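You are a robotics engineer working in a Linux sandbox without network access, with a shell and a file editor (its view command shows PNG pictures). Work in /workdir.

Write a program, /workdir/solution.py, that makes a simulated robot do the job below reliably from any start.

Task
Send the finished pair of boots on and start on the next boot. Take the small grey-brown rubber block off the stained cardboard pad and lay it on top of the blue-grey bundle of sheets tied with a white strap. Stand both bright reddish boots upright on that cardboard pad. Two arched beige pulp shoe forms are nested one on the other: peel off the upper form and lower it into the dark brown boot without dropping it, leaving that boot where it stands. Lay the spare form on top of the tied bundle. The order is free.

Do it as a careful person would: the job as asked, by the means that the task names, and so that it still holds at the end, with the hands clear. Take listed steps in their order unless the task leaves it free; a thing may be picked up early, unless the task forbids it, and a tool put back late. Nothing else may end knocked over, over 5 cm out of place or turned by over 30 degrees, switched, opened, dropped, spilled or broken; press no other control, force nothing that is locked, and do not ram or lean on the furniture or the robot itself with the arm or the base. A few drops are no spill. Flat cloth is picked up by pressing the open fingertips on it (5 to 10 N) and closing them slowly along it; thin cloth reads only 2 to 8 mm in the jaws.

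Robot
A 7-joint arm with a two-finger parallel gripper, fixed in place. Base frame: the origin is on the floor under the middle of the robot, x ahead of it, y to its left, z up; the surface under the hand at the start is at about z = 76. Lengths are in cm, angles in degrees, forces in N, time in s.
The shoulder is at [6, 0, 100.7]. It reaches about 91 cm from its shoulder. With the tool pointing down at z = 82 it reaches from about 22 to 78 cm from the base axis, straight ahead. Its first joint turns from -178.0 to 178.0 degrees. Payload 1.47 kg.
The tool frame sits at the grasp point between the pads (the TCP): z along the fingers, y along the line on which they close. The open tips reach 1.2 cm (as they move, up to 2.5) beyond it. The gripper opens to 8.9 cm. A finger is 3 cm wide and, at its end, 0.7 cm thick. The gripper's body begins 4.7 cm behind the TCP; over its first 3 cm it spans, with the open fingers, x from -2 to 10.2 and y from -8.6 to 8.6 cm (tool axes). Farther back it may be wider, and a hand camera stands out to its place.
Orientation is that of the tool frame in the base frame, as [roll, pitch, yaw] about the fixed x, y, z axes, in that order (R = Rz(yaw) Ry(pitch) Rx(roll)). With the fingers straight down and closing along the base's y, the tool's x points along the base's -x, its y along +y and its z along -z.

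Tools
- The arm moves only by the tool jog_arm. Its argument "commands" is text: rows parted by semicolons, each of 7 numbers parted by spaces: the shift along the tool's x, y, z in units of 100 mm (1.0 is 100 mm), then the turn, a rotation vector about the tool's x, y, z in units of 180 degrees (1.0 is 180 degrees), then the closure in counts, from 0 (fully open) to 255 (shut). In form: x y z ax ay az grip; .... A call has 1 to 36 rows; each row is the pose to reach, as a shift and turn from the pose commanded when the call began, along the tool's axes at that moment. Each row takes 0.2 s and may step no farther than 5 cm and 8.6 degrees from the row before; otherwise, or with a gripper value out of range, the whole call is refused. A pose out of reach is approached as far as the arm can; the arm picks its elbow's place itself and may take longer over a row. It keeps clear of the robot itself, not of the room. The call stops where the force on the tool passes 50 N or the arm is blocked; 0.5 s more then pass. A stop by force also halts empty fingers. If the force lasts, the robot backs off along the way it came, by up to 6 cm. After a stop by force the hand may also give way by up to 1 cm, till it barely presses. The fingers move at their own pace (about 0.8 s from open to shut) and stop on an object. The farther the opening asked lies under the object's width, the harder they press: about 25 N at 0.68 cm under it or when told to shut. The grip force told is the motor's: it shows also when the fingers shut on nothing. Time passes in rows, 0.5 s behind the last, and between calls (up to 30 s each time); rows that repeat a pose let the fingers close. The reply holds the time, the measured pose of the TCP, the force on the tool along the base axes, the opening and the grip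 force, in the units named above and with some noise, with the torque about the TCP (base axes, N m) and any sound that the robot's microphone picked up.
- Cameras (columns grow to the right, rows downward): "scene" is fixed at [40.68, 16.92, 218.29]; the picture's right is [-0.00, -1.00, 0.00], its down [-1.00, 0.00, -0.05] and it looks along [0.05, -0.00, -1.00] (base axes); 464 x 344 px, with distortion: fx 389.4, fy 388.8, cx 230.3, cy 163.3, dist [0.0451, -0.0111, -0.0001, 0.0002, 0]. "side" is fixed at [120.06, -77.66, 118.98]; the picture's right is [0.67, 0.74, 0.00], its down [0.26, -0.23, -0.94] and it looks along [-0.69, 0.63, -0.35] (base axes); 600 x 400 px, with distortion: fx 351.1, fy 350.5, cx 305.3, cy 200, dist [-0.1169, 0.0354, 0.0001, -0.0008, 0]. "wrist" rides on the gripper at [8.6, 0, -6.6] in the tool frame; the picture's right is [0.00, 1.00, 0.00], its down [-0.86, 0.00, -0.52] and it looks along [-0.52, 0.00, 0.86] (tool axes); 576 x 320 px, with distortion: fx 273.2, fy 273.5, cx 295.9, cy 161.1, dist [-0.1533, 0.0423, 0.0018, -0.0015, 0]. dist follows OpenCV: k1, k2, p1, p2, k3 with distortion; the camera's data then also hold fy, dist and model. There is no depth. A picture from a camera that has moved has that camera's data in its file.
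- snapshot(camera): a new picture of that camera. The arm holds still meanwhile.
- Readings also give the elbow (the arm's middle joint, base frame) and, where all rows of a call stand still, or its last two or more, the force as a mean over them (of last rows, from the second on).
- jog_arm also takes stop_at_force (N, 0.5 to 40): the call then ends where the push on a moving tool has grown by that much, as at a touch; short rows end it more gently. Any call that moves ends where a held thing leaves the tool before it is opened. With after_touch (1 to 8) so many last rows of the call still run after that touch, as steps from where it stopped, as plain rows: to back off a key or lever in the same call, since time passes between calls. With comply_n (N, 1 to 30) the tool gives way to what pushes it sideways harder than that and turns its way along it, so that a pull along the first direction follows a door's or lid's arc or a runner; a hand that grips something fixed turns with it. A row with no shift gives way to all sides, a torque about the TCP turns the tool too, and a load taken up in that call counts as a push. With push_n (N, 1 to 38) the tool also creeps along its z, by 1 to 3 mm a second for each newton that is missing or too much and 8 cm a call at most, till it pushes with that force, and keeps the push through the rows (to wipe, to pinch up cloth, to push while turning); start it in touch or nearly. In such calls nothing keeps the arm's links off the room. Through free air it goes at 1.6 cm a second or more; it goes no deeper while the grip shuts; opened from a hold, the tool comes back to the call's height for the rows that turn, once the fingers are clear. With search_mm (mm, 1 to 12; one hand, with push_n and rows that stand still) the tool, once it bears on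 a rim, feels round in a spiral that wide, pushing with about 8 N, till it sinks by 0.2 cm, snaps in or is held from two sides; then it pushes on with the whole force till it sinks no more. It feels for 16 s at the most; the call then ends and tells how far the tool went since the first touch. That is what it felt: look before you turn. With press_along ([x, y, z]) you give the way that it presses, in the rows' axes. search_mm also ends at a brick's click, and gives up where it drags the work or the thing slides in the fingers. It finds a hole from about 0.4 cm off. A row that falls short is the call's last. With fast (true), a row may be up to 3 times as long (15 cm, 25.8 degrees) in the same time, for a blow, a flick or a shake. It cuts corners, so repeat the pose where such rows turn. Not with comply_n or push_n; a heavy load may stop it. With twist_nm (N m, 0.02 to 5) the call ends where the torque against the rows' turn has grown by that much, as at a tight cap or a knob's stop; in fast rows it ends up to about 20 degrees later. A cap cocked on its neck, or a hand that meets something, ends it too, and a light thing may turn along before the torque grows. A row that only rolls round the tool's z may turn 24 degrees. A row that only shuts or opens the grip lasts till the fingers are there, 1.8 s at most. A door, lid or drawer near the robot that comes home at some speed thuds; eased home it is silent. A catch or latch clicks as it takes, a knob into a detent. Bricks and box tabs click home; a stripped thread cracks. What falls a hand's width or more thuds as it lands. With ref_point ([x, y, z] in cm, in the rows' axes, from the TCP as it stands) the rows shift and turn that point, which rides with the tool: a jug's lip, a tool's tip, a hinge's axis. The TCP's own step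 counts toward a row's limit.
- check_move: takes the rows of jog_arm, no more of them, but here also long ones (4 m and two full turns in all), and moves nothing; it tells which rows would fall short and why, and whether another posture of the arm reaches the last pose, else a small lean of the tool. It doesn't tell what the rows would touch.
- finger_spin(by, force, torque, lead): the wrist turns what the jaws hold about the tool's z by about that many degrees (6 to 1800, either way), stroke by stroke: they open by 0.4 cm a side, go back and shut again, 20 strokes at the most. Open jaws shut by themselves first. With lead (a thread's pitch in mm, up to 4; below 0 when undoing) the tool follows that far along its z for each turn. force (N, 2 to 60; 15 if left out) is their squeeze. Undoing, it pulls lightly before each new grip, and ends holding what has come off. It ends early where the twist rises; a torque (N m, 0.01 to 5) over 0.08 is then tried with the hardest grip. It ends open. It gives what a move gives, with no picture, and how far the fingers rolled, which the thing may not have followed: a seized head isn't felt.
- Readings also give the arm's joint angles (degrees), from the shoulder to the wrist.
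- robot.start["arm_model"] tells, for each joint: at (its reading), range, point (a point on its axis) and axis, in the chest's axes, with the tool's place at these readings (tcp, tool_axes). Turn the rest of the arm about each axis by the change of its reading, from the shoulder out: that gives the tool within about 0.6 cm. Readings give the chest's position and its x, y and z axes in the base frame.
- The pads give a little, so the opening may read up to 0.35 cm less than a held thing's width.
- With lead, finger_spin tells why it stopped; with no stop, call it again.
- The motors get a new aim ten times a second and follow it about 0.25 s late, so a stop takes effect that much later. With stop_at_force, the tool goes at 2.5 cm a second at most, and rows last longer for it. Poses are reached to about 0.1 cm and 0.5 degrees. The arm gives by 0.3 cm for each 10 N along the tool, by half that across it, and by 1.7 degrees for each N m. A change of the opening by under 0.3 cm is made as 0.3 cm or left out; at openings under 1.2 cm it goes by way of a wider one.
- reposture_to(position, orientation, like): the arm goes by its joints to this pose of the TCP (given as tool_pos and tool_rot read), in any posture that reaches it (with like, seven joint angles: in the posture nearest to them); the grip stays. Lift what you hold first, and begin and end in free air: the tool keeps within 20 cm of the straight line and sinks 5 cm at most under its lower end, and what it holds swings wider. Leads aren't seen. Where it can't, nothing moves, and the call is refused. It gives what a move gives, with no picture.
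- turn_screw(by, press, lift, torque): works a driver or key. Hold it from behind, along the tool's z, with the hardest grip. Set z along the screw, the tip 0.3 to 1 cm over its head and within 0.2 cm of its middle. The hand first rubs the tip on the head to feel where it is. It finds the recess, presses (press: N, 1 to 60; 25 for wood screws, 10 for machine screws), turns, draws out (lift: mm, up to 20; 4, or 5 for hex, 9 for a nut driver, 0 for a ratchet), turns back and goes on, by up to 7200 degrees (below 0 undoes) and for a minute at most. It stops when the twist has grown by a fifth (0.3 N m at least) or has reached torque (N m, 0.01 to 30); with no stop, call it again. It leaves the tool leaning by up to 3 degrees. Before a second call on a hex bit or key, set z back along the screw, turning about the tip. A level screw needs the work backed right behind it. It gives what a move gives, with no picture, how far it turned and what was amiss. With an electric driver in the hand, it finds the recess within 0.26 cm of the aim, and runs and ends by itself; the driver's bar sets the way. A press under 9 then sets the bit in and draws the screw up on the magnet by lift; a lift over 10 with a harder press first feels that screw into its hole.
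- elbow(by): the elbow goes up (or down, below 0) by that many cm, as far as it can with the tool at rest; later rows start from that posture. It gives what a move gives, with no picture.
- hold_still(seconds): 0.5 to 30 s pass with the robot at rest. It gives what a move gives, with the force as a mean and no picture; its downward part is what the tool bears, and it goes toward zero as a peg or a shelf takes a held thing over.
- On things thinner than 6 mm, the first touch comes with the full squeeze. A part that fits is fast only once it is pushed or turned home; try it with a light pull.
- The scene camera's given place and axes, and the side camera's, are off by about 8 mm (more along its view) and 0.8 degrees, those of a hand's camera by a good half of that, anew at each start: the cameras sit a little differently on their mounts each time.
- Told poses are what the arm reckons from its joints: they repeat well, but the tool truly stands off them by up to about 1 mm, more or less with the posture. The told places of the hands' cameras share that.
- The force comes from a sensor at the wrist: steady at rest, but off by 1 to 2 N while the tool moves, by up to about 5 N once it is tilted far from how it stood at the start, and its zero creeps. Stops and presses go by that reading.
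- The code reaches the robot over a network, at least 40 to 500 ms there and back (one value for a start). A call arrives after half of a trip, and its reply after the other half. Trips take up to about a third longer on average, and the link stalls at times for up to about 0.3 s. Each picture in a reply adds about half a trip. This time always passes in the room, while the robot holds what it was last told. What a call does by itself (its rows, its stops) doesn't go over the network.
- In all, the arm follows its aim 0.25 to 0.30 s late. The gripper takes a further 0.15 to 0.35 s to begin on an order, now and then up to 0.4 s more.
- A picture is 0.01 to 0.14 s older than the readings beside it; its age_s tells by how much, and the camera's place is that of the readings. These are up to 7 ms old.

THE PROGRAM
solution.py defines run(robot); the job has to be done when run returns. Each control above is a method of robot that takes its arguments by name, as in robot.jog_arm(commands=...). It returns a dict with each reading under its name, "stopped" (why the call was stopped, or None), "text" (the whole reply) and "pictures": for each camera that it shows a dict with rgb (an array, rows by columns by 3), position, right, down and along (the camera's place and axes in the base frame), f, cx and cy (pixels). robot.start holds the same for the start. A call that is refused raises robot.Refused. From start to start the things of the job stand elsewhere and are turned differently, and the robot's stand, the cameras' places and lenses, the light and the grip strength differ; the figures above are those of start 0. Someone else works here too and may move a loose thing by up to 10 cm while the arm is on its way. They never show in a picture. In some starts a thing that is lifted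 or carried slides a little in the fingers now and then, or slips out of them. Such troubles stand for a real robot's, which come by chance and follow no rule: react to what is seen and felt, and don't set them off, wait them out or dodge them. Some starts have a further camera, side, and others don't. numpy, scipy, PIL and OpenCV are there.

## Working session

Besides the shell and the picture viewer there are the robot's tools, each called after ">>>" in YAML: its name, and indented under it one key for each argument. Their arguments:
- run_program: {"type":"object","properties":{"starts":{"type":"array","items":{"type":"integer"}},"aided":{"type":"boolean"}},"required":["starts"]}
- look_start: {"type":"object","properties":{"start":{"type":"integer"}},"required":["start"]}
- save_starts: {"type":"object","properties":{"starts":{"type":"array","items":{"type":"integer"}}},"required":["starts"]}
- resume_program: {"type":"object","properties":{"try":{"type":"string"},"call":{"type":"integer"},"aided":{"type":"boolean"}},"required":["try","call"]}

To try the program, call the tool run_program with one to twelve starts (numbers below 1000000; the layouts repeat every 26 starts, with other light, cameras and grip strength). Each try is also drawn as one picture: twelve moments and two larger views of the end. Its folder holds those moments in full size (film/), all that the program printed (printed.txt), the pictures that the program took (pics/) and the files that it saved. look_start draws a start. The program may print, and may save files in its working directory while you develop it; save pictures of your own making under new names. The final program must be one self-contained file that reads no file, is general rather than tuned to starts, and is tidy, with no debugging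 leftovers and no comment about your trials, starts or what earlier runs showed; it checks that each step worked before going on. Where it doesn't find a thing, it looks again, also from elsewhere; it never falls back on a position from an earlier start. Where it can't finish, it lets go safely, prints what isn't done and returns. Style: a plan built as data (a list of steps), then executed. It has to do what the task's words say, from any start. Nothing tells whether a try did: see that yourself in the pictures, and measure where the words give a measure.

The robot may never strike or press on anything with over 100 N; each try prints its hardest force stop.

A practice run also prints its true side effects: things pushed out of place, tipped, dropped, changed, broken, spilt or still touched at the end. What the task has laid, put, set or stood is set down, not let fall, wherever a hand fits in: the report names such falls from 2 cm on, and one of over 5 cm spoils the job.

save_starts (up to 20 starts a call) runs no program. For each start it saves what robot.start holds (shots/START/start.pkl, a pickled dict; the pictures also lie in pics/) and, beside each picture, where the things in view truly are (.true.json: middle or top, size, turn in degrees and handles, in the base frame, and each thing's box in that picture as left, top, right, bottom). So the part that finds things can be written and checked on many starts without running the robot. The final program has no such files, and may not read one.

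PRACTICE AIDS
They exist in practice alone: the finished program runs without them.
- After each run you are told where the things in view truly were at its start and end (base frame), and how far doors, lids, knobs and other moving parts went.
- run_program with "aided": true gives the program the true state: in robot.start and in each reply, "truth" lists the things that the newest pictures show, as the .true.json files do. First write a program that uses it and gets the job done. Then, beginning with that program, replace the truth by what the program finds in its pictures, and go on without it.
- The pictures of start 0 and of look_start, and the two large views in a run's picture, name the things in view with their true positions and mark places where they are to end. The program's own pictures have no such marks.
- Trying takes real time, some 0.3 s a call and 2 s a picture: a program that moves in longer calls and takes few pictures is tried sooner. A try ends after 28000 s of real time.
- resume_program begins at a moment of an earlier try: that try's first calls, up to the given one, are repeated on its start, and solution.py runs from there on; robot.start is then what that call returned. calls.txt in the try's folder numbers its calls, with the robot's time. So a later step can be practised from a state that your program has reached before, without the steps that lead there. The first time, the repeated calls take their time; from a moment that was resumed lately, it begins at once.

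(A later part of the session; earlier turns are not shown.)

```bash
cd /workdir; cat src/a_geometry.py
```

```text
"""Clear the pad, stand the finished boots on it and put a shoe form into the next boot.

Lengths are in cm, angles in degrees and forces in N, all in the robot's base frame.
A thing's own frame has x toward its toe (or along its length) and its origin under its middle.
"""
import heapq
import math
from collections import Counter
from collections.abc import Callable
from contextlib import suppress
from dataclasses import dataclass, replace
from functools import cache
from itertools import product

import cv2
import numpy as np
from scipy import ndimage
from scipy.spatial import cKDTree
from scipy.spatial.transform import Rotation

# ---------------------------------------------------------------- geometry

UP = np.array([0.0, 0.0, 1.0])
FINGERS_DOWN = np.diag([1.0, -1.0, -1.0])
SHOULDER = np.array([6.0, 0.0, 100.7])


class Setback(Exception):
    """A step did not work out and has to be begun anew."""


def unit(v):
    v = np.asarray(v, float)
    return v / np.sqrt((v * v).sum(-1, keepdims=True) + 1e-18)


def wrap(angle, period=360.0):
    return (angle + period / 2) % period - period / 2


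def heading(yaw):
    return np.array([np.cos(np.radians(yaw)), np.sin(np.radians(yaw)), 0.0])


def about_z(yaw):
    c, s, _ = heading(yaw)
    return np.array([[c, -s, 0.0], [s, c, 0.0], [0.0, 0.0, 1.0]])


def about_y(pitch):
    c, s, _ = heading(pitch)
    return np.array([[c, 0.0, s], [0.0, 1.0, 0.0], [-s, 0.0, c]])


def pitched(yaw, pitch):
    """Tool axes with the fingers pointing toward yaw, pitch below level, the camera ahead."""
    return about_z(yaw) @ about_y(pitch - 90.0) @ FINGERS_DOWN


def bearing(point):
    return np.degrees(np.arctan2(point[1] - SHOULDER[1], point[0] - SHOULDER[0]))


def flat(points):
    """Points seen from above, as complex numbers."""
    return points[..., 0] + 1j * points[..., 1]


def grid(*axes):
    return np.stack(np.meshgrid(*axes, indexing="ij"), -1).reshape(-1, len(axes)).astype(float)


@dataclass(frozen=True, eq=False)
class Pose:
    at: np.ndarray
    axes: np.ndarray

    def __matmul__(self, other):
        return Pose(self.at + self.axes @ other.at, self.axes @ other.axes)

    def inverse(self):
        return Pose(-self.axes.T @ self.at, self.axes.T)

    def carry(self, points):
        return np.asarray(points, float) @ self.axes.T + self.at

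    def shifted(self, by):
        return Pose(self.at + by, self.axes)

    def raised(self, by):
        return self.shifted(by * UP)

    def backed(self, by):
        return self.shifted(-by * self.axes[:, 2])

    def yaw_and_lean(self):
        """A tool pose as a turn about the vertical, within half a turn of the arm, and a lean."""
        _, _, z, w = Rotation.from_matrix(self.axes @ FINGERS_DOWN).as_quat()
        yaw = bearing(self.at) + wrap(2 * np.degrees(np.arctan2(z, w)) - bearing(self.at))
        return yaw, Rotation.from_matrix(about_z(-yaw) @ self.axes @ FINGERS_DOWN).as_rotvec()


STAY = Pose(np.zeros(3), np.eye(3))


def blend(start, end, arc=False):
    """The tool pose at any share of a move; on an arc the hand turns the way that spares its last joint."""
    (yaw0, lean0), (yaw1, lean1) = start.yaw_and_lean(), end.yaw_and_lean()
    swing, turn = (bearing(end.at) - bearing(start.at), yaw1 - yaw0) if arc else (0.0, wrap(yaw1 - yaw0))
    near, far = start.at - SHOULDER, about_z(-swing) @ (end.at - SHOULDER)

    def pose_at(share):
        lean = Rotation.from_rotvec(lean0 + share * (lean1 - lean0)).as_matrix()
        return Pose(SHOULDER + about_z(share * swing) @ (near + share * (far - near)),
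                    about_z(yaw0 + share * turn) @ lean @ FINGERS_DOWN)
    return pose_at


def between(start, end, stride=4.0, swing=7.0, arc=False):
    """Tool poses along a move, each within a stride and a swing of the one before."""
    (yaw0, lean0), (yaw1, lean1) = start.yaw_and_lean(), end.yaw_and_lean()
    turn = np.hypot(yaw1 - yaw0 if arc else wrap(yaw1 - yaw0), np.degrees(np.linalg.norm(lean1 - lean0)))
    count = max(1, math.ceil(max(np.linalg.norm(end.at - start.at) / stride, turn / swing)))
    return list(map(blend(start, end, arc), np.arange(1, count + 1) / count))


def through(poses, stride=4.0, swing=7.0):
    return [pose for a, b in zip(poses, poses[1:]) for pose in between(a, b, stride, swing)]


# ---------------------------------------------------------------- the things

LEDGE_Z, BELT_Z, PAD_Z, BUNDLE_Z = 76.0, 75.5, 75.9, 81.5
PAD_HALF = np.array([22.5, 11.25])
BUNDLE_HALF = np.array([20.0, 14.0])
MOST_OVERHANG = 4.0
SHAFT_X, SHAFT_HALF, RIM_Z = -6.77, np.array([6.0, 3.69]), 17.12


def rim(scale=1.0, count=48):
    """The edge of a boot's opening."""
    t = np.linspace(0, 2 * np.pi, count, endpoint=False)
    return np.column_stack([SHAFT_X + scale * SHAFT_HALF[0] * np.cos(t), scale * SHAFT_HALF[1] * np.sin(t),
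                            RIM_Z + 0.21 * np.cos(t) + 0.4 * np.cos(2 * t)])


def arch(foot_x, foot_z, half_width, top_x, top_z, squareness=0.75):
    """A rounded cross-section from one lower edge over the top to the other."""
    t = np.linspace(0, np.pi, 13)
    rise = np.abs(np.sin(t)) ** squareness
    return np.column_stack([foot_x + (top_x - foot_x) * rise,
                            half_width * np.sign(np.cos(t)) * np.abs(np.cos(t)) ** squareness,
                            foot_z + (top_z - foot_z) * rise])


SOLE = np.array([(x, side * y, 0.0) for side in (-1, 1) for x, y in
                 [(-13.0, 0.8), (-12, 2.5), (-10, 3.8), (-8, 4.2), (-4, 4.2), (0, 4.7), (4, 5.15),
                  (7, 5.0), (10, 4.0), (12, 2.7), (13.4, 0.8)]])
VAMP = [arch(x, 2.5, half_width, x, top) for x, half_width, top in
        [(-2, 3.9, 12.5), (1, 4.2, 10.2), (4, 4.4, 8.7), (7, 4.2, 8.0), (10, 3.4, 6.9), (12, 2.1, 5.3),
         (12.8, 0.6, 3.8)]]
BOOT = np.vstack([SOLE, SOLE + 2 * UP, *VAMP, *[rim(1.04, 24) - drop * UP for drop in (0, 3, 6, 9, 12)],
                  [[-13.3, 0, 18.6], [-13.4, 0, 19.7]]])
FORM_ARCHES = [arch(*section, squareness=0.94) for section in
               [(7.79, 0.0, 2.2, 7.44, 2.39), (6.42, 0.0, 2.79, 6.21, 3.81), (3.0, 0.0, 3.04, 3.0, 4.32),
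                (0.0, 0.0, 3.17, 0.0, 4.94), (-3.15, 0.0, 3.38, -1.95, 5.66), (-5.12, 1.83, 3.27, -4.31, 6.47),
                (-6.49, 4.67, 2.95, -6.41, 7.7), (-7.12, 6.62, 2.45, -8.06, 9.48)]]
FORM = np.vstack(FORM_ARCHES)
BLOCK = grid([-3.9, 0, 3.9], [-2.6, 0, 2.6], [0, 2.2])
SHAPES = {"boot": BOOT, "form": FORM, "block": BLOCK,
          "pad": grid([-PAD_HALF[0], PAD_HALF[0]], [-PAD_HALF[1], PAD_HALF[1]], [0]),
          "bundle": grid(np.linspace(-23.5, 23.5, 24), np.linspace(-14.5, 14.5, 15), [-3, 0])}


@dataclass(frozen=True)
class Thing:
    """Where a thing stands; z is its foot, or the top of the pad and of the bundle."""
    kind: str
    x: float
    y: float
    z: float
    yaw: float

    @property
    def at(self):
        return np.array([self.x, self.y, self.z])

    @property
    def pose(self):
        return Pose(self.at, about_z(self.yaw))

    @property
    def points(self):
        return self.pose.carry(SHAPES[self.kind])

    @property
    def focus(self):
        """The point to look at: the middle, or a boot's opening."""
        return self.pose.carry([SHAFT_X, 0.0, RIM_Z]) if self.kind == "boot" else self.at

    @property
    def half(self):
        return BUNDLE_HALF if self.kind == "bundle" else SHAPES[self.kind][:, :2].max(0)

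    def margin(self, points):
        """How far the points lie inside the edge of this pad or bundle."""
        return float((self.half - np.abs(self.pose.inverse().carry(points)[..., :2])).min())


def rests_on(thing, support):
    return support.margin(thing.points) > (-MOST_OVERHANG - 0.8 if thing.kind == "boot" else 1.0)


# ---------------------------------------------------------------- reach and clearance

UPPER_ARM, FOREARM, WRIST_OFFSET, HAND_LENGTH = 29.77, 35.12, 7.6, 24.7
UPPER_ARM_SKEW, FOREARM_SKEW = 10.16, 12.75
SHORTEST_STRETCH, LONGEST_STRETCH = 17.0, 64.2
EASY_ROLL = 155.0
FULL_GAP = 8.88
STAND_POST, POST_RADIUS = complex(-10.0, 16.5), 1.4
CAMERA = Pose(np.array([8.6, 0.0, -6.6]),
              np.array([[0.0, -0.8562, -0.5166], [1.0, 0.0, 0.0], [0.0, -0.5166, 0.8562]]))


def stretch(at, along):
    """The least distance from shoulder to wrist for tool points and finger directions."""
    back = SHOULDER - (at - HAND_LENGTH * along)
    axial = (back * along).sum(-1)
    return np.hypot(axial, np.sqrt(np.maximum((back ** 2).sum(-1) - axial ** 2, 0)) - WRIST_OFFSET)


@cache
def hand_balls(gap):
    """Balls (x, y, z, radius) that cover the hand, in the tool frame, the fingers first."""
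    half = gap / 2
    fingers = [(x, s * (half + 0.5), z, 0.8) for s in (-1, 1) for x in (-0.8, 0.8) for z in (1.2, -1.2)]
    links = [(0, s * y, z, r) for s in (-1, 1) for y, z, r in
             [(half + 1.3, -3.5, 1.5), (half + 2.6, -6.2, 1.7), (2.0, -8.2, 3.0)]]
    body = [(0, 0, -13, 4.3), (0, 0, -19, 4.6), (0, 0, -HAND_LENGTH, 4.6), (-5.3, 0, -12.5, 2.3), (9, 0, -7.5, 2.7)]
    return np.array(fingers + links + body, float)


FINGER_BALLS = 8


def arm_frame(pose):
    """Elbow, wrist, forearm direction and the wrist's offset with the elbow straight up; None out of reach.

    The offset is tried all round the hand's axis: it fits where the wrist's hinge is square to the forearm.
    """
    along, ahead = pose.axes[:, 2], heading(bearing(pose.at))
    upright = unit(UP * (ahead @ along) - ahead * along[2])
    aside, rolls = np.cross(along, upright), np.radians(np.arange(-135, 136, 6))[:, None]
    outward, hinge = np.cos(rolls) * upright + np.sin(rolls) * aside, np.cos(rolls) * aside - np.sin(rolls) * upright
    wrist = pose.at - HAND_LENGTH * along - WRIST_OFFSET * outward
    span = np.linalg.norm(wrist - SHOULDER, axis=1, keepdims=True)
    line = (wrist - SHOULDER) / span
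    above = unit(UP - line * line[:, 2:])
    foot = (UPPER_ARM ** 2 - FOREARM ** 2 + span ** 2) / (2 * span)
    height = np.sqrt(np.maximum(UPPER_ARM ** 2 - foot ** 2, 0))
    slope = -np.radians(FOREARM_SKEW) - np.arctan2(height, span - foot)
    forearm = line * np.cos(slope) + above * np.sin(slope)

    skew, bent_back = (forearm * hinge).sum(1), (forearm * outward).sum(1) < 0
    strain = np.where(skew[:-1] * skew[1:] <= 0, (np.abs(rolls[:, 0]) + bent_back)[1:], np.inf)
    i = strain.argmin()
    frames = np.stack([SHOULDER + foot * line + height * above, wrist, forearm, outward], 1)
    frame = (skew[i] * frames[i + 1] - skew[i + 1] * frames[i]) / (skew[i] - skew[i + 1])
    reach = frame[1] - SHOULDER
    in_reach = SHORTEST_STRETCH < np.linalg.norm(reach) < LONGEST_STRETCH and reach @ ahead > 12
    return tuple(frame) if in_reach and np.isfinite(strain[i]) else None


def angle_about(axis, start, end):
    return np.degrees(np.arctan2(np.cross(start, end) @ axis, start @ end))


def elbow_up_joints(pose):
    elbow, wrist, forearm, outward = arm_frame(pose)
    right, hinge = heading(bearing(wrist) - 90), np.cross(pose.axes[:, 2], outward)
    shoulder = angle_about(-right, UP, elbow - SHOULDER) - UPPER_ARM_SKEW
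    return [bearing(wrist), shoulder, 0.0, angle_about(-right, UP, forearm) % 360 - shoulder,
            angle_about(forearm, right, hinge), angle_about(-hinge, forearm, pose.axes[:, 2]),
            angle_about(pose.axes[:, 2], outward, pose.axes[:, 0])]


def wrist_roll(pose):
    return abs(elbow_up_joints(pose)[6]) if arm_frame(pose) else np.inf


def arm_balls(pose, gap):
    """Balls that cover hand and arm, or None out of reach."""
    frame = arm_frame(pose)
    if frame is None:
        return None
    elbow, wrist, forearm, _ = frame
    right = heading(bearing(wrist) - 90)
    centres = [(SHOULDER + elbow) / 2, (SHOULDER + 3 * elbow) / 4, elbow, elbow + 7 * right,
               wrist - 29 * forearm + 6 * right, wrist - 24 * forearm, wrist - 19 * forearm, wrist - 14 * forearm,
               wrist - 7 * forearm + 5 * right, wrist + 5 * right, wrist]
    hand = hand_balls(gap)
    return np.vstack([np.column_stack([pose.carry(hand[:, :3]), hand[:, 3]]),
                      np.column_stack([centres, np.full(len(centres), 5.0)])])


class Obstacles:
    def __init__(self, things):
        self.tree = cKDTree(np.vstack([np.empty((0, 3))] + [thing.points for thing in things if thing.kind != "pad"]))

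    def distance(self, points):
        return min(self.tree.query(points, distance_upper_bound=8.0)[0].min(), 8.0)

    def room(self, pose, gap, load=None):
        """The least clearance of arm, hand and load (points in the tool frame); -inf out of reach.

        The load needs less, as it keeps to its way and is best carried low; the elbow, which strays, needs more
        from the stand's post.
        """
        balls = arm_balls(pose, gap)
        if balls is None:
            return -np.inf
        rooms = [(self.tree.query(balls[:, :3])[0] - balls[:, 3]).min(),
                 (balls[FINGER_BALLS:, 2] - balls[FINGER_BALLS:, 3]).min() - BELT_Z,
                 0.7 * ((np.abs(flat(balls) - STAND_POST) - balls[:, 3]).min() - POST_RADIUS)]
        if load is not None:
            points = pose.carry(load)
            rooms += [1.5 * self.distance(points), 3 * (points[:, 2].min() - LEDGE_Z)]
        return min(rooms)


def cheapest_way(first, goal, toll, haste):
    """A way over a lattice on which the first index never falls, or None; with more haste it looks round less."""
    moves = [move for move in product((0, 1), *[(-1, 0, 1)] * 3) if 0 < np.abs(move).sum() <= 2]
    frontier, visited = [(0.0, 0.0, [first])], set()
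    while frontier and len(visited) < 5000:
        _, cost, nodes = heapq.heappop(frontier)
        node = nodes[-1]
        if node == goal:
            return nodes
        if node in visited:
            continue
        visited.add(node)
        for move in moves:
            new = tuple(a + b for a, b in zip(node, move))
            if new not in visited and toll(new) < np.inf:
                total = cost + toll(new) * math.dist(new, node)
                heapq.heappush(frontier, (total + haste * math.dist(new, goal), total, nodes + [new]))
    return None


def route(start, end, obstacles, gap, load):
    """Tool poses round the shoulder, swerving up or aside where that is needed to keep clear."""
    stride, wanted_room = 3.0, 7.0
    last = max(len(between(start, end, stride, 6.0, arc=True)), 2)
    pose_at = blend(start, end, arc=True)
    least_room = min(obstacles.room(start, gap, load), obstacles.room(end, gap, load), 1.5) - 0.3

    def place(node):
        return pose_at(node[0] / last).shifted(stride * np.array(node[1:]))

    @cache
    def toll(node):
        room = obstacles.room(place(node), gap, load) if node[0] <= last and node[3] >= 0 else -np.inf
        return 1 + 0.05 * node[3] + 12 * max(1 - room / wanted_room, 0) ** 2 if room > least_room else np.inf

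    for haste in (1.7, 5.0, 20.0):
        if nodes := cheapest_way((0, 0, 0, 0), (last, 0, 0, 0), toll, haste):
            smooth = ndimage.convolve1d(np.array(nodes, float), [0.2, 0.6, 0.2], axis=0)
            return through([start] + [place(node) for node in smooth[1:-1]] + [end], 4.6, 8.0)
    raise Setback("there is no clear way for the arm")
```

```bash
cd /workdir; cat src/d_choice.py; cat dev/z_dist.py dev/z_rec.py dev/build.sh dev/lg.sh
```

```text
# ---------------------------------------------------------------- choosing grips and places

STANDOFF = 9.0
HOVER = 3.0
LEAST_ROOM = 1.0
TONGUE = np.array([-6.8, 0.0, 6.9])
# The tongue's x and z in the boot's frame and the form's toe-down pitch, from above the shaft to the insole.
WAY_INTO_BOOT = [(-4.0, 37.0, 39), (-3.4, 36.0, 73), (-3.0, 32.0, 73), (-2.2, 27.0, 73), (-1.9, 24.0, 73),
                 (-2.0, 22.0, 69), (-2.3, 21.0, 65), (-2.8, 19.9, 60), (-3.2, 19.1, 56), (-3.6, 18.5, 51),
                 (-4.2, 18.25, 44)]
DEEP_ENOUGH = 8
SHARES_WITH = {"first boot": "second boot", "second boot": "first boot", "block": "spare form"}


class Blocked(Setback):
    """A step cannot be done as things stand; another one may clear the way."""


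@dataclass(frozen=True, eq=False)
class Grip:
    """A way to hold a thing: the tool's poses in its frame and, for a frail one, the squeeze that is enough."""
    pose: Pose
    standoff: Pose
    opening: float
    holding_gaps: tuple
    cost: float
    light_squeeze: float = 0.0


def fingertips_at(point, yaw, pitch, overreach):
    return Pose(np.array(point, float), pitched(yaw, pitch)).backed(overreach)


def block_grip(yaw, pitch, short):
    tips = UP * (0.4 + 1.5 * np.cos(np.radians(pitch))) - short * heading(yaw)
    cost = (90 - pitch) / 100 + short ** 3
    if yaw % 180:
        pose = fingertips_at(tips, yaw, pitch, 1.6)
        return Grip(pose, pose.backed(3).raised(7), FULL_GAP, (7.1, 8.2), cost + 0.3)
    pose = fingertips_at(tips, yaw, pitch, 2.2)
    return Grip(pose, pose.backed(3).raised(7), 8.0, (4.5, 5.6), cost)


def shaft_grip(side, yaw, pitch):
    """A pinch of a side wall of the shaft, leaning toward the toe or the heel for reach."""
    lean = np.cos(np.radians(pitch))
    tips = np.array([SHAFT_X, side * 3.75, 13.1 + 1.4 * lean]) + 3.2 * lean * heading(yaw)
    pose = fingertips_at(tips, yaw, pitch, 2.45)
    return Grip(pose, pose.raised(STANDOFF), 3.0, (0.15, 1.4), 1.5 * lean ** 2)


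def tongue_grip(tips, pitch):
    """A grip high on the tongue, where it misses the form underneath."""
    pose = fingertips_at(tips, 0, pitch, 2.1)
    return Grip(pose, pose.raised(STANDOFF), 7.4, (4.0, 5.9), abs(pitch - 62) / 50, light_squeeze=8.5)


def arch_grip(yaw, pitch):
    pose = fingertips_at((-1.0, 0, 2.4), yaw, pitch, 2.1)
    return Grip(pose, pose.backed(STANDOFF + 2), FULL_GAP, (4.4, 6.2), (90 - pitch) / 25, light_squeeze=3.0)


BLOCK_GRIPS = [block_grip(*way) for way in product((0, 90, 180, 270), range(90, 25, -5), (0.0, 0.7, 1.3))]
SHAFT_GRIPS = [shaft_grip(*way) for way in product((-1, 1), (0, 180), (90, 80, 72, 64, 56))]
PEELING_GRIPS = [[tongue_grip(tips, pitch) for pitch in (62, 72, 52, 43)]
                 for tips in ((-6.1, 0.0, 6.75), (-5.8, 0.0, 6.35), (-6.6, 0.0, 6.4), (-5.6, 0.0, 6.0))]
FORM_GRIPS = ([arch_grip(*way) for way in product((0, 180), (90, 75))]
              + [replace(grip, cost=grip.cost + 3) for grip in PEELING_GRIPS[1]])


def apart_from(world, *names):
    return [thing for name, thing in world.items() if name not in names]


def usable(grips, thing, others):
    """The grips that the arm can get to, the cheapest first; tight and twisted ones cost more."""
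    obstacles = Obstacles(others)
    rooms = [min(obstacles.room(thing.pose @ grip.pose, grip.opening),
                 obstacles.room(thing.pose @ grip.standoff, FULL_GAP)) for grip in grips]
    rated = [replace(grip, cost=grip.cost + max(2.5 - room, 0) + 2 * (wrist_roll(thing.pose @ grip.pose) > EASY_ROLL))
             for grip, room in zip(grips, rooms) if room > LEAST_ROOM]
    return sorted(rated, key=lambda grip: grip.cost)


class Places:
    """All the ways in which a kind of thing can be stood on the pad or the bundle."""

    def __init__(self, kind, support):
        self.kind, self.support = kind, support
        spacing, self.enough = (1.0, 1.5) if kind == "boot" else (2.0, 7.0)
        self.outline = flat(cv2.convexHull(SHAPES[kind][:, :2].astype(np.float32))[:, 0])
        local = grid(np.arange(-18, 18.1, spacing), np.arange(-6, 6.1, spacing), np.arange(0, 360, 7.5 * spacing))
        edge = flat(local)[:, None] + np.exp(1j * np.radians(local[:, 2:])) * self.outline
        margins = np.minimum(support.half[0] - np.abs(edge.real), support.half[1] - np.abs(edge.imag)).min(1)
        fits = margins > (-MOST_OVERHANG if kind == "boot" else 2.5)
        self.margins, self.yaws = margins[fits], support.yaw + local[fits, 2]
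        self.middles = flat(support.pose.carry(local[fits] * [1, 1, 0]))
        self.turns = np.exp(1j * np.radians(self.yaws))

    def thing(self, i):
        return Thing(self.kind, self.middles[i].real, self.middles[i].imag, self.support.z, self.yaws[i])

    def spread(self, points):
        return self.middles[:, None] + self.turns[:, None] * points

    def gaps_to(self, points):
        edge = self.spread(np.r_[self.outline, self.outline / 2])
        distances = cKDTree(points[:, :2]).query(np.dstack([edge.real, edge.imag]), distance_upper_bound=8.0)[0]
        return distances.min(1).clip(max=8.0)

    def costs_of(self, grip):
        """What it costs to hold the thing by this grip at each place; inf out of reach."""
        tool, along = self.spread(flat(grip.pose.at))[:, 0], self.turns * flat(grip.pose.axes[:, 2])
        level = np.ones(len(tool))
        span = stretch(np.column_stack([tool.real, tool.imag, level * (self.support.z + grip.pose.at[2] + HOVER)]),
                       np.column_stack([along.real, along.imag, level * grip.pose.axes[2, 2]]))
        twist = np.abs(np.angle(self.turns * flat(grip.pose.axes[:, 0]) / (tool - flat(SHOULDER)), deg=True))
        return np.where((span < LONGEST_STRETCH - 1.5) & (twist < 110), grip.cost + twist / 150, np.inf)

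    def worth(self, thing, grips):
        costs = np.min([self.costs_of(grip) for grip in grips], 0)
        costs += (np.abs(self.middles - flat(thing.at)) / 50) ** 2 / self.enough
        return self.margins.clip(max=self.enough) - self.margins.clip(max=0) ** 2 / 2 - costs

    def left_to_partner(self, partner_worth, side):
        """For each place of one boot, the worth of the few best left for the other, rather on its own side."""
        others = np.flatnonzero(np.isfinite(partner_worth))
        others = others[::len(others) // 800 + 1]
        spine, radii = self.spread(np.array([-9.0, -4.5, 0.0, 4.5, 8.7])), (4.2, 4.4, 4.9, 5.2, 4.7)
        gaps = np.full((len(spine), len(others)), np.inf)
        for i, j in product(range(len(radii)), repeat=2):
            gaps = np.minimum(gaps, np.abs(spine[:, i, None] - spine[others, j]) - radii[i] - radii[j])
        shafts = spine[:, 0] - flat(SHOULDER)
        crossed = side * np.angle(shafts[others] / shafts[:, None]) < 0
        worth = partner_worth[others] + 0.6 * gaps.clip(max=3.0) - 2.0 * crossed
        return np.sort(np.where(gaps > 1.5, worth, -20.0))[:, -4:].sum(1) / 4


def choose_move(world, name, support_name, grips):
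    """The grip and the place that put a thing well inside the support's edge, clear of the rest."""
    thing, support = world[name], world[support_name]
    grips = usable(grips, thing, apart_from(world, name))
    if not grips:
        raise Blocked(f"the hand cannot get at the {name}")
    places = Places(thing.kind, support)
    gaps = places.gaps_to(np.vstack([other.points for other in apart_from(world, name, support_name, "pad")]))
    scores = places.worth(thing, grips) + 0.6 * gaps.clip(max=places.enough + 1.5)
    free = gaps > (LEAST_ROOM if name in PAIR else 4.0)
    partner = world.get(SHARES_WITH.get(name))
    if partner and not rests_on(partner, support):
        if name in PAIR:
            partner_grips = usable(SHAFT_GRIPS, partner, apart_from(world, *PAIR)) or grips
            side = bearing(partner.at) - bearing(thing.at)
            scores += places.left_to_partner(places.worth(partner, partner_grips), side)
        else:
            its_places = Places(partner.kind, support)
            kept_free = its_places.thing(its_places.worth(partner, FORM_GRIPS).argmax())
            scores += 0.8 * places.gaps_to(kept_free.points).clip(max=5.0)

    obstacles = Obstacles(apart_from(world, name, support_name))
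    costs = np.array([places.costs_of(grip) for grip in grips])
    for i in [i for i in np.argsort(-scores) if free[i] and np.isfinite(scores[i])][:300]:
        place = places.thing(i)
        for grip in [grips[k] for k in np.argsort(costs[:, i]) if np.isfinite(costs[k, i])]:
            if all(obstacles.room(place.pose @ pose, grip.opening) > LEAST_ROOM
                   for pose in (grip.pose, grip.pose.raised(HOVER), grip.standoff)):
                return grip, place
    raise Blocked(f"there is no place for the {name} on the {support_name}")


def way_into(boot, grip):
    """The tool poses that thread a form toe first down the shaft, the fingertips staying above the rim."""
    poses = [Pose(np.array([x, 0.0, z]), about_y(pitch)) @ grip.pose.shifted(-TONGUE) for x, z, pitch in WAY_INTO_BOOT]
    return [boot.pose @ pose.raised(max(RIM_Z + 0.5 - pose.backed(-2.1).at[2], 0.0)) for pose in poses]


def choose_tongue_grip(world, name, boot_name, grips):
    """The grip by which the arm can both peel off the form and bring it into the boot."""
    obstacles = Obstacles(apart_from(world, name, boot_name, "spare form"))
    for grip in usable(grips, world[name], apart_from(world, name, "spare form")):
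        if all(obstacles.room(pose, 5.5) > LEAST_ROOM for pose in way_into(world[boot_name], grip)):
            return grip
    raise Blocked(f"the arm cannot bring the {name} into the {boot_name}")

_pick,_follow,_init=Job.pick,Arm.follow,Job.__init__
class D: pass
def _i(job,robot):
    _init(job,robot); D.job=job; D.rng=np.random.default_rng(int(robot.start['pictures']['wrist']['rgb'].sum())+SEED); D.moved=set(); D.slip={}
def _p(job,name,choose):
    if name not in D.moved:
        D.moved.add(name)
        if D.rng.random()<P_SLIP: D.slip[name]=int(D.rng.integers(1,4))
        if D.rng.random()<P_MOVE:
            t=job.world[name]; d=D.rng.uniform(3,9)*heading(bearing(t.at)+(D.rng.uniform(90,270) if name=='block' else D.rng.uniform(-100,100)))
            job.world[name]=replace(t,x=t.x+d[0],y=t.y+d[1],yaw=t.yaw+D.rng.uniform(-20,20)); print('~belief',Rec.me.n,name,d.round(1)[:2])
    return _pick(job,name,choose)
def _f(arm,poses,**kw):
    n=D.job.held
    if n in D.slip and not kw:
        D.slip[n]-=1
        if D.slip[n]<0:
            del D.slip[n]; low=arm.pose.carry(D.job.load())[:,2].min()-76
            print('~slip',Rec.me.n,name_of(n),arm.pose.at.round(),'height %.1f'%low)
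            c=max(round(255*(1-(arm.gap+1.5)/FULL_GAP)),0); Rec.me.jog_arm(commands=f'0 0 0 0 0 0 {c}')
    return _follow(arm,poses,**kw)
name_of=str
Job.pick,Arm.follow,Job.__init__=_p,_f,_i
SEED,P_SLIP,P_MOVE=0,.5,.4

import pickle,sys
SHOTS=[]
class Rec:
    def __init__(s,r): s.r=r; s.start=r.start; s.Refused=r.Refused; s.n=0; s.log=open('log.txt','w'); s.gap=8.88; Rec.me=s
    def __getattr__(s,k):
        def f(**kw):
            r=getattr(s.r,k)(**kw); s.n+=1
            fr=sys._getframe(1); st=[]; nm=''
            while fr and len(st)<6 and fr.f_code.co_name not in('run','advance'):
                st.append(fr.f_code.co_name); nm=nm or fr.f_locals.get('name',''); fr=fr.f_back
            st='<'.join(x for x in st if x not in('jog','follow','w'))
            if 'tool_pos' in r:
                s.gap=r['finger_gap']; snd=[l for l in r['text'].split('\n') if 'sound' in l or 'hear' in l]
                print(s.n,st,'t',r['time_s'],r['tool_pos'],'F',r['contact_force'],'T',r['wrist_torque'],'gap',r['finger_gap'],r['gripper_force'],'q',np.round(r['joint angles']).astype(int).tolist(),r.get('stopped') or '',*snd,file=s.log)
                if snd: print('!SOUND',s.n,st,snd)
            else: print(s.n,st,'shot',len(SHOTS),file=s.log)
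            if k=='snapshot': SHOTS.append(dict(tag='survey' if 'survey' in st else nm or st,n=s.n,pic=r['pictures']['wrist'],gap=s.gap,truth=r.get('truth',[])))
            if r.get('stopped') and ('set_down' not in st or 'left the tool' in r['stopped']): print('!STOP',s.n,st,r['stopped'][:70])
            if 'truth' in r: print('      ',' | '.join('%s %s y%d t%d'%(t['name'][:11],t['centre'],t['yaw'],t['tilt']) for t in r['truth'] if 'tilt' in t),file=s.log)
            s.log.flush()
            return r
        return f
def _wrap(n):
    o=getattr(Job,n)
    def w(job,*a):
        W=dict(job.world); g=job.grip; r=o(job,*a)
        if n=='check_grip' and job.held!='block':
            d=g.pose@job.grip.pose.inverse(); e=np.r_[job.grip.pose.backed(-2).at-g.pose.backed(-2).at,Rotation.from_matrix(d.axes).as_rotvec(degrees=True)].round(2)
            print('#grip',job.held,e,file=Rec.me.log)
            if np.abs(e[:3]).max()>.7 or np.abs(e[3:]).max()>5 or np.abs(e).max()<.005 and job.held!='spare form': print('!GRIP',Rec.me.n,job.held,e.round(1))
        for k,t in job.world.items():
            if W.get(k)!=t:
                print('#seen',k,np.round([t.x,t.y,t.z,t.yaw],2),file=Rec.me.log)
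                if k in W and min(math.dist(t.at,u.at) for u in W.values() if u.kind==t.kind)>1.8: print('!MOVED',Rec.me.n,k,(t.at-W[k].at).round(1))
        if r is False: print('!UNSEEN',Rec.me.n,a[0])
        return r
    setattr(Job,n,w)
for _n in('refresh','survey','check_grip'): _wrap(_n)
_run=run
def run(robot):
    try: _run(Rec(robot))
    finally: pickle.dump(SHOTS,open('myshots.pkl','wb'))
#!/bin/bash
cd /workdir; cat src/a_geometry.py src/b_arm.py src/c_sight.py src/c_things.py src/d_choice.py src/e_job.py $1 > solution.py; python -B -c "import solution"
#!/bin/bash
# lg.sh run from to
awk -v a=$2 -v b=$3 '/^[0-9]+ /{p=($1>=a && $1<=b)} p' runs/$1/log.txt | sed -e 's/stained car[^|]*|//; s/ q \[[^]]*\]//; s/<put_into//; s/<put_on//; s/ T \[[^]]*\]//; s/: the force on the tool changed.*/ FORCE/' $4 | awk '/^      /{ if($0==l) next; l=$0} {print}' | cut -c1-${W:-190}
```

```bash
cd /workdir; cat src/c_sight.py src/c_things.py
```

```text
# ---------------------------------------------------------------- pictures

FINGER_TINT, USUAL_BRIGHTNESS = np.array([0.955, 1.0, 1.012]), 112.0


def ramp(values, zero, one):
    return np.clip((values - zero) / (one - zero), 0, 1).astype(np.float32)


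def colours_of(rgb):
    """How much each pixel of a balanced picture looks like each of the colours that matter."""
    red, green, blue = np.moveaxis(np.log(cv2.GaussianBlur(rgb, (0, 0), 0.7) + 8), 2, 0)
    warmth, coolness = red - green, blue - green

    def like(its_warmth, its_coolness, within):
        return ramp(np.hypot(warmth - its_warmth, coolness - its_coolness), within, 0.4 * within)

    def brighter(channel, zero, one):
        return ramp(channel, np.log(zero + 8), np.log(one + 8))

    beige = ramp(warmth - coolness, 0.0, 0.13) * ramp(abs(warmth - 0.05), 0.13, 0.07)
    return {"black": brighter(np.maximum(red, green), 70, 20),
            "dusky": brighter(green, 105, 55),
            "white": brighter(red, 110, 160),
            "red": ramp(warmth, 0.05, 0.14) * ramp(coolness, -0.17, -0.09) * brighter(red, 25, 45),
            "bright red": ramp(rgb[..., 0] ** 2 - rgb[..., 1] ** 2, 0, 12000),
            "blue": like(-0.13, 0.21, 0.09),
            "grey": like(0.04, -0.04, 0.1) * brighter(green, 165, 135) * brighter(green, 25, 45),
            "beige": beige * brighter(green, 35, 65),
            "bright beige": beige * brighter(green, 55, 85)}


def finger(gap, side):
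    """The corners of one finger in the tool frame."""
    tip = 2.5 - 1.3 * (gap / FULL_GAP) ** 2.4
    corners = [(1.42, 0.74, -0.16), (1.36, 0.23, -0.15), (1.33, -0.02, -0.3), (1.54, 0.88, -5), (1.42, -0.04, -5)]
    return np.array([(edge * x, side * (gap / 2 + y), tip + z) for x, y, z in corners for edge in (-1, 1)])


def knuckle(gap, side):
    return grid([-1.8, 1.8], side * (gap / 2 + np.array([0.0, 2.0])), np.array([-0.9, -3.0]) - gap / 8)


def nudge(amounts):
    """A shift and a turn, given as six numbers."""
    return Pose(np.array(amounts[:3]), Rotation.from_rotvec(amounts[3:], degrees=True).as_matrix())


@dataclass(frozen=True, eq=False)
class View:
    """A picture of the hand's camera, with the pixels in which nothing is known to be in the way."""
    picture: dict
    hand: Pose
    pose: Pose
    colours: dict
    clear: np.ndarray

    def pixels(self, points):
        x, y, depth = np.moveaxis(self.pose.inverse().carry(points), -1, 0)
        x, y = x / depth.clip(1.0), y / depth.clip(1.0)
        k1, k2, p1, p2, k3 = self.picture["dist"]
        r2 = (x * x + y * y).clip(max=2.4)
        bend = 1 + r2 * (k1 + r2 * (k2 + r2 * k3)) + 2 * p1 * y + 2 * p2 * x
        return np.stack([self.picture["cx"] + self.picture["f"] * (x * bend + p2 * r2),
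                         self.picture["cy"] + self.picture["fy"] * (y * bend + p1 * r2)], -1).astype(np.float32)

    def cover(self, parts, grown=0):
        """The pixels that convex parts cover."""
        mask = np.zeros_like(self.clear)
        for part in parts:
            hull = cv2.convexHull(self.pixels(part).clip(-4000, 4000))
            cv2.fillConvexPoly(mask, (16 * hull).astype(np.int32), 1.0, shift=4)
        return cv2.dilate(mask, None, iterations=grown) if grown else mask

    def past(self, parts):
        return replace(self, clear=self.clear * (1 - self.cover(parts, 4)))

    def outline(self, parts, pose):
        """Points along the visible outline of a body, in its own frame, and the outward directions."""
        points, normals = [], []
        for part in parts:
            pixels = self.pixels(pose.carry(part))
            corners = cv2.convexHull(pixels, returnPoints=False)[:, 0]
            corners = np.r_[corners, corners[0]]
            sides = np.diff(pixels[corners], axis=0)
            lengths = np.r_[0, np.cumsum(np.linalg.norm(sides, axis=1))]
            side, share = np.divmod(np.interp(np.arange(0, min(lengths[-1], 3000), 4.0), lengths, range(len(corners))), 1)
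            side, share = side.astype(int), share[:, None]
            points.append((1 - share) * part[corners[side]] + share * part[corners[side + 1]])
            normals.append(unit(sides[side, ::-1] * [1, -1]))
        points, normals = np.vstack(points), np.vstack(normals)
        pixels = self.pixels(pose.carry(points))
        shown = sample(self.clear, pixels) > 0.99
        if len(parts) > 1:
            shown &= sample(self.cover(map(pose.carry, parts)), pixels + 2.5 * normals) < 0.5
        return points[shown], normals[shown]

    def edges(self, colour, pixels, normals, reach):
        """How far out from each pixel the colour ends most sharply; nan where it does not."""
        steps = np.arange(-reach - 1.5, reach + 1.6, 0.25)
        across = pixels[:, None] + steps[:, None] * normals[:, None]
        profile, clear = sample(self.colours[colour], across), sample(self.clear, across) > 0.99
        drops = (profile[:, :-12] - profile[:, 12:]) * clear[:, :-12] * clear[:, 12:]
        best = np.argmax(ndimage.gaussian_filter1d(drops, 3.0) * (1 - 0.3 * np.abs(steps[6:-6]) / reach), 1)
        return np.where(drops[range(len(best)), best] > 0.2, steps[6:-6][best], np.nan)


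def sample(image, pixels):
    return ndimage.map_coordinates(image, [pixels[..., 1], pixels[..., 0]], order=1)


def align(views, parts, colour, pose, leeway, reaches):
    """Move a body until its outline lies on the edges of its colour.

    The leeway tells how far it is likely to be off along and about its own axes.
    Returns the pose, and the share of the visible outline that is then borne out.
    """
    amounts = np.zeros(6)

    def misses(amounts):
        moved = pose @ nudge(amounts * leeway)
        return np.concatenate([((view.pixels(moved.carry(points)) - targets) * normals).sum(1)
                               for view, points, normals, targets in matches])

    for reach in reaches:
        matches, moved = [], pose @ nudge(amounts * leeway)
        for view in views:
            points, normals = view.outline(parts, moved)
            pixels = view.pixels(moved.carry(points))
            matches.append((view, points, normals, pixels + view.edges(colour, pixels, normals, reach)[:, None] * normals))
        off = np.nan_to_num(misses(amounts))
        slopes = np.array([(np.nan_to_num(misses(amounts + 0.01 * axis)) - off) / 0.01 for axis in np.eye(6)])
        step = np.zeros(6)
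        for tolerance in reach / np.array([1, 2, 4, 4]):
            weighted = slopes / (1 + ((off + step @ slopes) / tolerance) ** 2)
            step = -np.linalg.solve(weighted @ slopes.T + reach * np.eye(6), weighted @ off + reach * amounts)
        amounts = amounts + step
    final = misses(amounts)
    return pose @ nudge(amounts * leeway), (np.abs(final) < reaches[-1] - 1).sum() / (len(final) + 4)


class Eyes:
    """The hand's camera, with its colours and its seat on the hand found from the look of the open fingers."""

    def __init__(self, pictures):
        stack = np.array([picture["rgb"] for picture in pictures], np.float32)
        self.gains, self.seat = USUAL_BRIGHTNESS / np.median(stack[..., 1]), STAY
        view = self.bare_view({**pictures[0], "rgb": stack.max(0)})
        fingers = [CAMERA.inverse().carry(finger(FULL_GAP, side)) for side in (-1, 1)]
        seen, _ = align([view], fingers, "dusky", view.pose, np.array([0.3, 0.3, 0.6, 0.1, 0.1, 0.5]), (30, 16, 8, 4, 3))
        self.seat = seen.inverse() @ view.pose
        tint = stack[:, cv2.erode(view.cover(map(seen.carry, fingers)), None, iterations=5) > 0].mean((0, 1))
        self.gains = self.gains * FINGER_TINT * tint[1] / tint

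    def bare_view(self, picture):
        axes = Rotation.from_matrix(np.column_stack([picture[way] for way in ("right", "down", "along")])).as_matrix()
        told = Pose(np.array(picture["position"], float), axes)
        rgb = (picture["rgb"] * self.gains).astype(np.float32)
        clear = np.pad(np.ones(np.subtract(rgb.shape[:2], 6), np.float32), 3)
        return View(picture, told @ CAMERA.inverse(), told @ self.seat, colours_of(rgb), clear)

    def view(self, picture, gap):
        view = self.bare_view(picture)
        return view.past([view.hand.carry(part(gap, side)) for part in (finger, knuckle) for side in (-1, 1)])


# ---------------------------------------------------------------- finding the things

PAIR = ("first boot", "second boot")
NESTING = 0.4
UNSEEN = 0.4
FAR_REACHES, CLOSE_REACHES = (14, 10, 7, 6, 6), (28, 20, 14, 10, 6, 4, 3, 3)


@dataclass(frozen=True, eq=False)
class Look:
    """Convex parts whose outline is the edge of a colour, and marks: points that show a colour, or lack it."""
    colour: str
    parts: list
    spacing: float
    least_fit: float
    marks: list


def frame(half, z, count):
    """Points along the sides of a level rectangle."""
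    square = grid(np.linspace(-1, 1, count), np.linspace(-1, 1, count), [1])
    return square[np.abs(square[:, :2]).max(1) == 1] * [*half, z]


def lacking(colour, points):
    """Marks for a colour that shows on neither side of a thing."""
    return [(points[side * points[:, 1] >= 0], colour, False) for side in (-1, 1)]


VAMP_TOP = np.vstack([VAMP[i][[6, 4, 8]] for i in (3, 2, 4, 5)])
FORM_TOP = np.vstack([FORM_ARCHES[i][[6, 4, 8]] for i in (3, 1, 2, 4, 5, 6)])
BLOCK_TOP = grid([0, -2.8, 2.8], [0, -1.5, 1.5], [2.0])
BLOCK_SIDES = np.vstack([frame(half, z, 2) for half in ((3.81, 2.07), (3.36, 2.52)) for z in (0.57, 1.63)])
SHEET = grid([-15, -7, 0, 9, 19], [-11.5, 0, 11.5], [0])
STRAP = grid([-19.0], np.arange(-12, 13, 4), [0])
LOOKS = {
    "boot": Look("black", [rim()], 1.2, 0.1,
                 [(VAMP_TOP, "red", True), (rim(0.75, 12)[4:9], "black", True), (rim(0.75, 12), "red", False),
                  (rim(1.35, 12), "black", False)]),
    "form": Look("beige", [np.vstack(pair) for pair in zip(FORM_ARCHES, FORM_ARCHES[1:])], 1.5, 0.32,
                 [(FORM_TOP, "beige", True), *lacking("beige", frame((10.5, 5.6), 3.5, 5))]),
    "block": Look("grey", [BLOCK_SIDES], 1.2, 0.2,
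                  [(BLOCK_TOP, "grey", True), *lacking("grey", frame((5.4, 4.1), 1.0, 5))]),
    "pad": Look("beige", [SHAPES["pad"]], 2.5, 0.2,
                [(frame(PAD_HALF - 2, 0, 7), "beige", True), *lacking("beige", frame(PAD_HALF + 2.5, 0, 7))]),
    "bundle": Look("blue", [grid([-17.9, 22.4], [-14, 14], [0])], 1.5, 0.2,
                   [(SHEET, "blue", True), (STRAP, "white", True), (frame((26, 17), 0, 7), "blue", False)]),
}


def shade(views, points, colour, shown=True, unseen=UNSEEN):
    """How well the points show a colour, or lack it, in the views that have them in sight."""
    total, weight = 0.01 * unseen, 0.01
    for view in views:
        pixels = view.pixels(points)
        clear, strength = sample(view.clear, pixels), sample(view.colours[colour], pixels)
        total, weight = total + clear * (strength if shown else 1 - strength), weight + clear
    return total / weight


def likeness(views, kind, places):
    """How well each place (x, y, z, yaw) bears the marks of a kind of thing."""
    scores = np.ones(len(places))
    for points, colour, shown in LOOKS[kind].marks:
        left = scores > 0.05
        turned = np.exp(1j * np.radians(places[left, 3:])) * flat(points)
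        marks = places[left, None, :3] + np.dstack(np.broadcast_arrays(turned.real, turned.imag, points[:, 2]))
        scores[left] *= shade(views, marks, colour, shown).mean(1)
    return scores


def best_matches(views, kind, places, tries, apart, reaches, least_fit):
    """The things that stand at the likeliest of the places (x, y, z, yaw), each fitted to its outline."""
    look, origins, yaws = LOOKS[kind], places[:, :3], places[:, 3]
    scores, fits = likeness(views, kind, places), {}
    while tries and scores.max(initial=0) > 0.05:
        i, tries = scores.argmax(), tries - 1
        scores[(np.linalg.norm(origins - origins[i], axis=1) < apart) & (np.abs(wrap(yaws - yaws[i])) < 40)] = 0
        pose, borne_out = align(views, look.parts, look.colour, Pose(origins[i], about_z(yaws[i])),
                                np.array([2, 2, 0, 0, 0, 12]), reaches)
        place = np.r_[pose.at, angle_about(UP, heading(0), pose.axes[:, 0])]
        if borne_out > 0.55:
            fits[Thing(kind, *place)] = borne_out ** 2 * likeness(views, kind, place[None])[0]
    found = []
    for thing in sorted(fits, key=fits.get, reverse=True):
        if fits[thing] > least_fit and all(math.dist(thing.focus, other.focus) > 1.2 * thing.half[1] for other in found):
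            found.append(thing)
    return found


def search(views, kind, count=1, bundle=None):
    """Look all over the workplace for up to count things of a kind."""
    look = LOOKS[kind]
    spots = grid(np.arange(-50, 115, look.spacing), np.arange(-110, 110, look.spacing),
                 [BUNDLE_Z if kind == "bundle" else PAD_Z if kind in ("pad", "block") else LEDGE_Z])
    spots = spots[np.abs(np.linalg.norm((spots - SHOULDER)[:, :2], axis=1) - 62) < 47]
    if bundle:
        spots[(np.abs(bundle.pose.inverse().carry(spots)[:, :2]) < BUNDLE_HALF).all(1), 2] = BUNDLE_Z
    marks, colour, _ = look.marks[0]
    spots = spots[shade(views, spots + marks[0] * UP, colour, unseen=float(kind == "pad")) > 0.4]
    anchors = marks[[0, -1]] if kind in ("pad", "bundle") else marks[:1]
    places = np.vstack([np.c_[spots - about_z(yaw) @ (anchor * [1, 1, 0]), np.full(len(spots), yaw)]
                        for anchor, yaw in product(anchors, range(0, 180 if kind == "pad" else 360, 12))])
    return best_matches(views, kind, places, 3 * count + 2, 4 * look.spacing, FAR_REACHES, look.least_fit)[:count]


def find_again(views, thing):
    """The thing as the views show it close to where it was, or None."""
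    places = grid(np.arange(-3, 3.1, 0.5), np.arange(-3, 3.1, 0.5), [0], np.arange(-18, 19, 6)) + [*thing.at, thing.yaw]
    return next(iter(best_matches(views, thing.kind, places, 3, 1.2, CLOSE_REACHES, 0.09)), None)


def find_in_hand(view, kind, pose, fingertips):
    """The pose of a held thing that may have slid or swung between the fingers; as expected unless well seen."""
    look, pivot = LOOKS[kind], Pose(fingertips, view.hand.axes)
    seat = pivot.inverse() @ pose
    fits = [align([view], [seat.carry(part) for part in look.parts], look.colour, pivot @ nudge([0, 0, 0, 0, swing, 0]),
                  np.array([0.7, 0.1, 0.7, 1.2, 10, 1.2]), CLOSE_REACHES) for swing in (0, -7, 7, -18)]
    best, borne_out = max(fits, key=lambda fit: fit[1])
    return best @ seat if borne_out > 0.85 else pose


def bodies(things):
    """Convex parts that cover the things, a boot as its foot and its shaft."""
    halves = {"boot": [BOOT[BOOT[:, 2] < 11], BOOT[BOOT[:, 0] < 1.5]]}
    return [thing.pose.carry(part) for thing in things for part in halves.get(thing.kind, [SHAPES[thing.kind]])]


def holds_form(views, boot):
    """Whether a form's tongue shows in the boot's opening."""
    opening = np.vstack([rim(scale, round(60 * scale)) for scale in np.arange(0.1, 0.85, 0.1)])
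    return shade(views, boot.pose.carry(opening), "bright beige", unseen=0).mean() > 0.03


def hides_toe(view, boot):
    """Whether the boot's instep shows in front of the held form, as it does once that is in the shaft."""
    return shade([view], boot.pose.carry(np.vstack([VAMP[0][4:9], VAMP[1][4:9]])), "red", unseen=0).mean() > 0.3


def form_inside(boot):
    return Thing("form", *boot.pose.carry([-2.0, 0.0, 5.0]), boot.yaw)


def redness(views, boot):
    vamp = boot.pose.carry(np.vstack(VAMP))
    return max(np.percentile(shade([view], vamp, "bright red", unseen=0), 88) for view in views)


def find_things(views, known):
    """The things of the job that the views show, by name."""
    boots = sorted(search(views, "boot", 3), key=lambda boot: redness(views, boot))
    beside = [view.past(bodies(boots)) for view in views]
    world = {thing.kind: thing for thing in search(beside, "pad") + search(beside, "bundle")}
    world.update(zip(["block"], search(beside, "block", 1, world.get("bundle"))))
    if len(boots) == 3 or boots and redness(views, boots[0]) < 0.36:
        world["dark boot"] = boots.pop(0)
    if pad := world.get("pad"):
        boots.sort(key=lambda boot: (not rests_on(boot, pad), abs(bearing(boot.at) - bearing(pad.at))))
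    world.update(zip(PAIR, boots))

    forms = search(beside, "form", 2, world.get("bundle"))
    if "spare form" in known:
        forms.sort(key=lambda form: math.dist(form.at, known["spare form"].at))
    if "dark boot" in world and holds_form(views, world["dark boot"]):
        world["upper form"] = form_inside(world["dark boot"])
    elif forms:
        world["upper form"] = forms[1] if len(forms) == 2 else replace(forms[0], z=forms[0].z + NESTING)
    world.update(zip(["spare form"], forms))
    return world


def nested(world):
    return {"upper form", "spare form"} <= set(world) and math.dist(world["upper form"].at, world["spare form"].at) < 4
```

```bash
cd /workdir; ls runs | tail -20; cat runs/052_start999999/printed.txt | head -40; grep -n "second boot\|first boot" runs/052_start999999/log.txt | head -20
```

```text
047_start1065
048_start1052
049_start1052
050_start1052
051_start1046
051_start1052
051_start1053
051_start1055
051_start1058
051_start1059
051_start1060
051_start1062
051_start1064
051_start1072
052_start300001
052_start410002
052_start520003
052_start630004
052_start740005
052_start999999
~belief 34 block [-2.1 -2.4]
!MOVED 37 block [2.2 2.4 0. ]
~belief 65 first boot [5.6 3.1]
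!MOVED 68 first boot [-5.6 -3.2  0. ]
~slip 76 first boot [41.  4. 95.] height 3.0
!GRIP 81 first boot [ 0.  0. -0.  0.  0. -0.]
Setback in 'stand one reddish boot on the pad': the first boot does not come down on its place.
!GRIP 86 first boot [ 0.  0. -0.  0.  0. -0.]
!STOP 89 _f<line<rest_load<recover stopped in row 9: the force on the tool changed by as much as was aske
!MOVED 111 pad [ 8.9 -0.6  0. ]
!MOVED 111 first boot [-0.6  2.2  0. ]
Putting off 'stand one reddish boot on the pad': there is no place for the first boot on the pad.
~belief 120 second boot [4.2 2.9]
!MOVED 123 second boot [-4.4 -3.3  0. ]
Putting off 'stand the other reddish boot on the pad': there is no place for the second boot on the pad.
~slip 142 upper form [ 34. -27.  96.] height 11.2
Setback in 'lower the upper form into the dark boot': the upper form is not in the fingers.
Putting off 'stand one reddish boot on the pad': there is no place for the first boot on the pad.
Putting off 'stand the other reddish boot on the pad': there is no place for the second boot on the pad.
Putting off 'stand one reddish boot on the pad': there is no place for the first boot on the pad.
Putting off 'stand the other reddish boot on the pad': there is no place for the second boot on the pad.
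~slip 259 spare form [63. -3. 89.] height 8.7
Setback in 'lay the spare form on the bundle': the spare form is not in the fingers.
!MOVED 295 spare form [21.9 23.5  0. ]
Putting off 'stand one reddish boot on the pad': there is no place for the first boot on the pad.
Putting off 'stand the other reddish boot on the pad': there is no place for the second boot on the pad.
Putting off 'stand one reddish boot on the pad': there is no place for the first boot on the pad.
Putting off 'stand the other reddish boot on the pad': there is no place for the second boot on the pad.
Putting off 'stand one reddish boot on the pad': there is no place for the first boot on the pad.
Putting off 'stand the other reddish boot on the pad': there is no place for the second boot on the pad.
Putting off 'stand one reddish boot on the pad': there is no place for the first boot on the pad.
Putting off 'stand the other reddish boot on the pad': there is no place for the second boot on the pad.
Not done: stand one reddish boot on the pad.
Not done: stand the other reddish boot on the pad.
32:#seen first boot [ 45.57  -1.51  76.   -16.39]
33:#seen second boot [ 43.15 -11.45  76.   -22.99]
82:#seen first boot [ 45.58  -1.53  76.   -17.77]
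86:#seen first boot [ 45.55  -1.5   76.   -17.69]
97:#grip first boot [ 0.  0. -0.  0.  0. -0.]
103:#grip first boot [ 0.  0. -0.  0.  0. -0.]
133:#seen first boot [44.95  0.71 76.   -3.64]
134:#seen second boot [ 43.38 -11.02  76.   -19.33]
151:#seen second boot [ 43.25 -11.4   76.   -23.15]
207:#seen first boot [44.91  0.72 76.   -3.97]
208:#seen second boot [ 43.35 -10.97  76.   -19.64]
351:#seen first boot [44.9   0.69 76.   -3.74]
352:#seen second boot [ 43.37 -11.02  76.   -19.5 ]
433:#seen first boot [44.89  0.82 76.   -2.94]
434:#seen second boot [ 43.23 -11.35  76.   -22.57]
476:#seen first boot [44.99  0.76 76.   -3.54]
477:#seen second boot [ 43.36 -10.98  76.   -19.5 ]
519:#seen first boot [44.93  0.77 76.   -3.2 ]
520:#seen second boot [ 43.23 -11.32  76.   -22.6 ]
```

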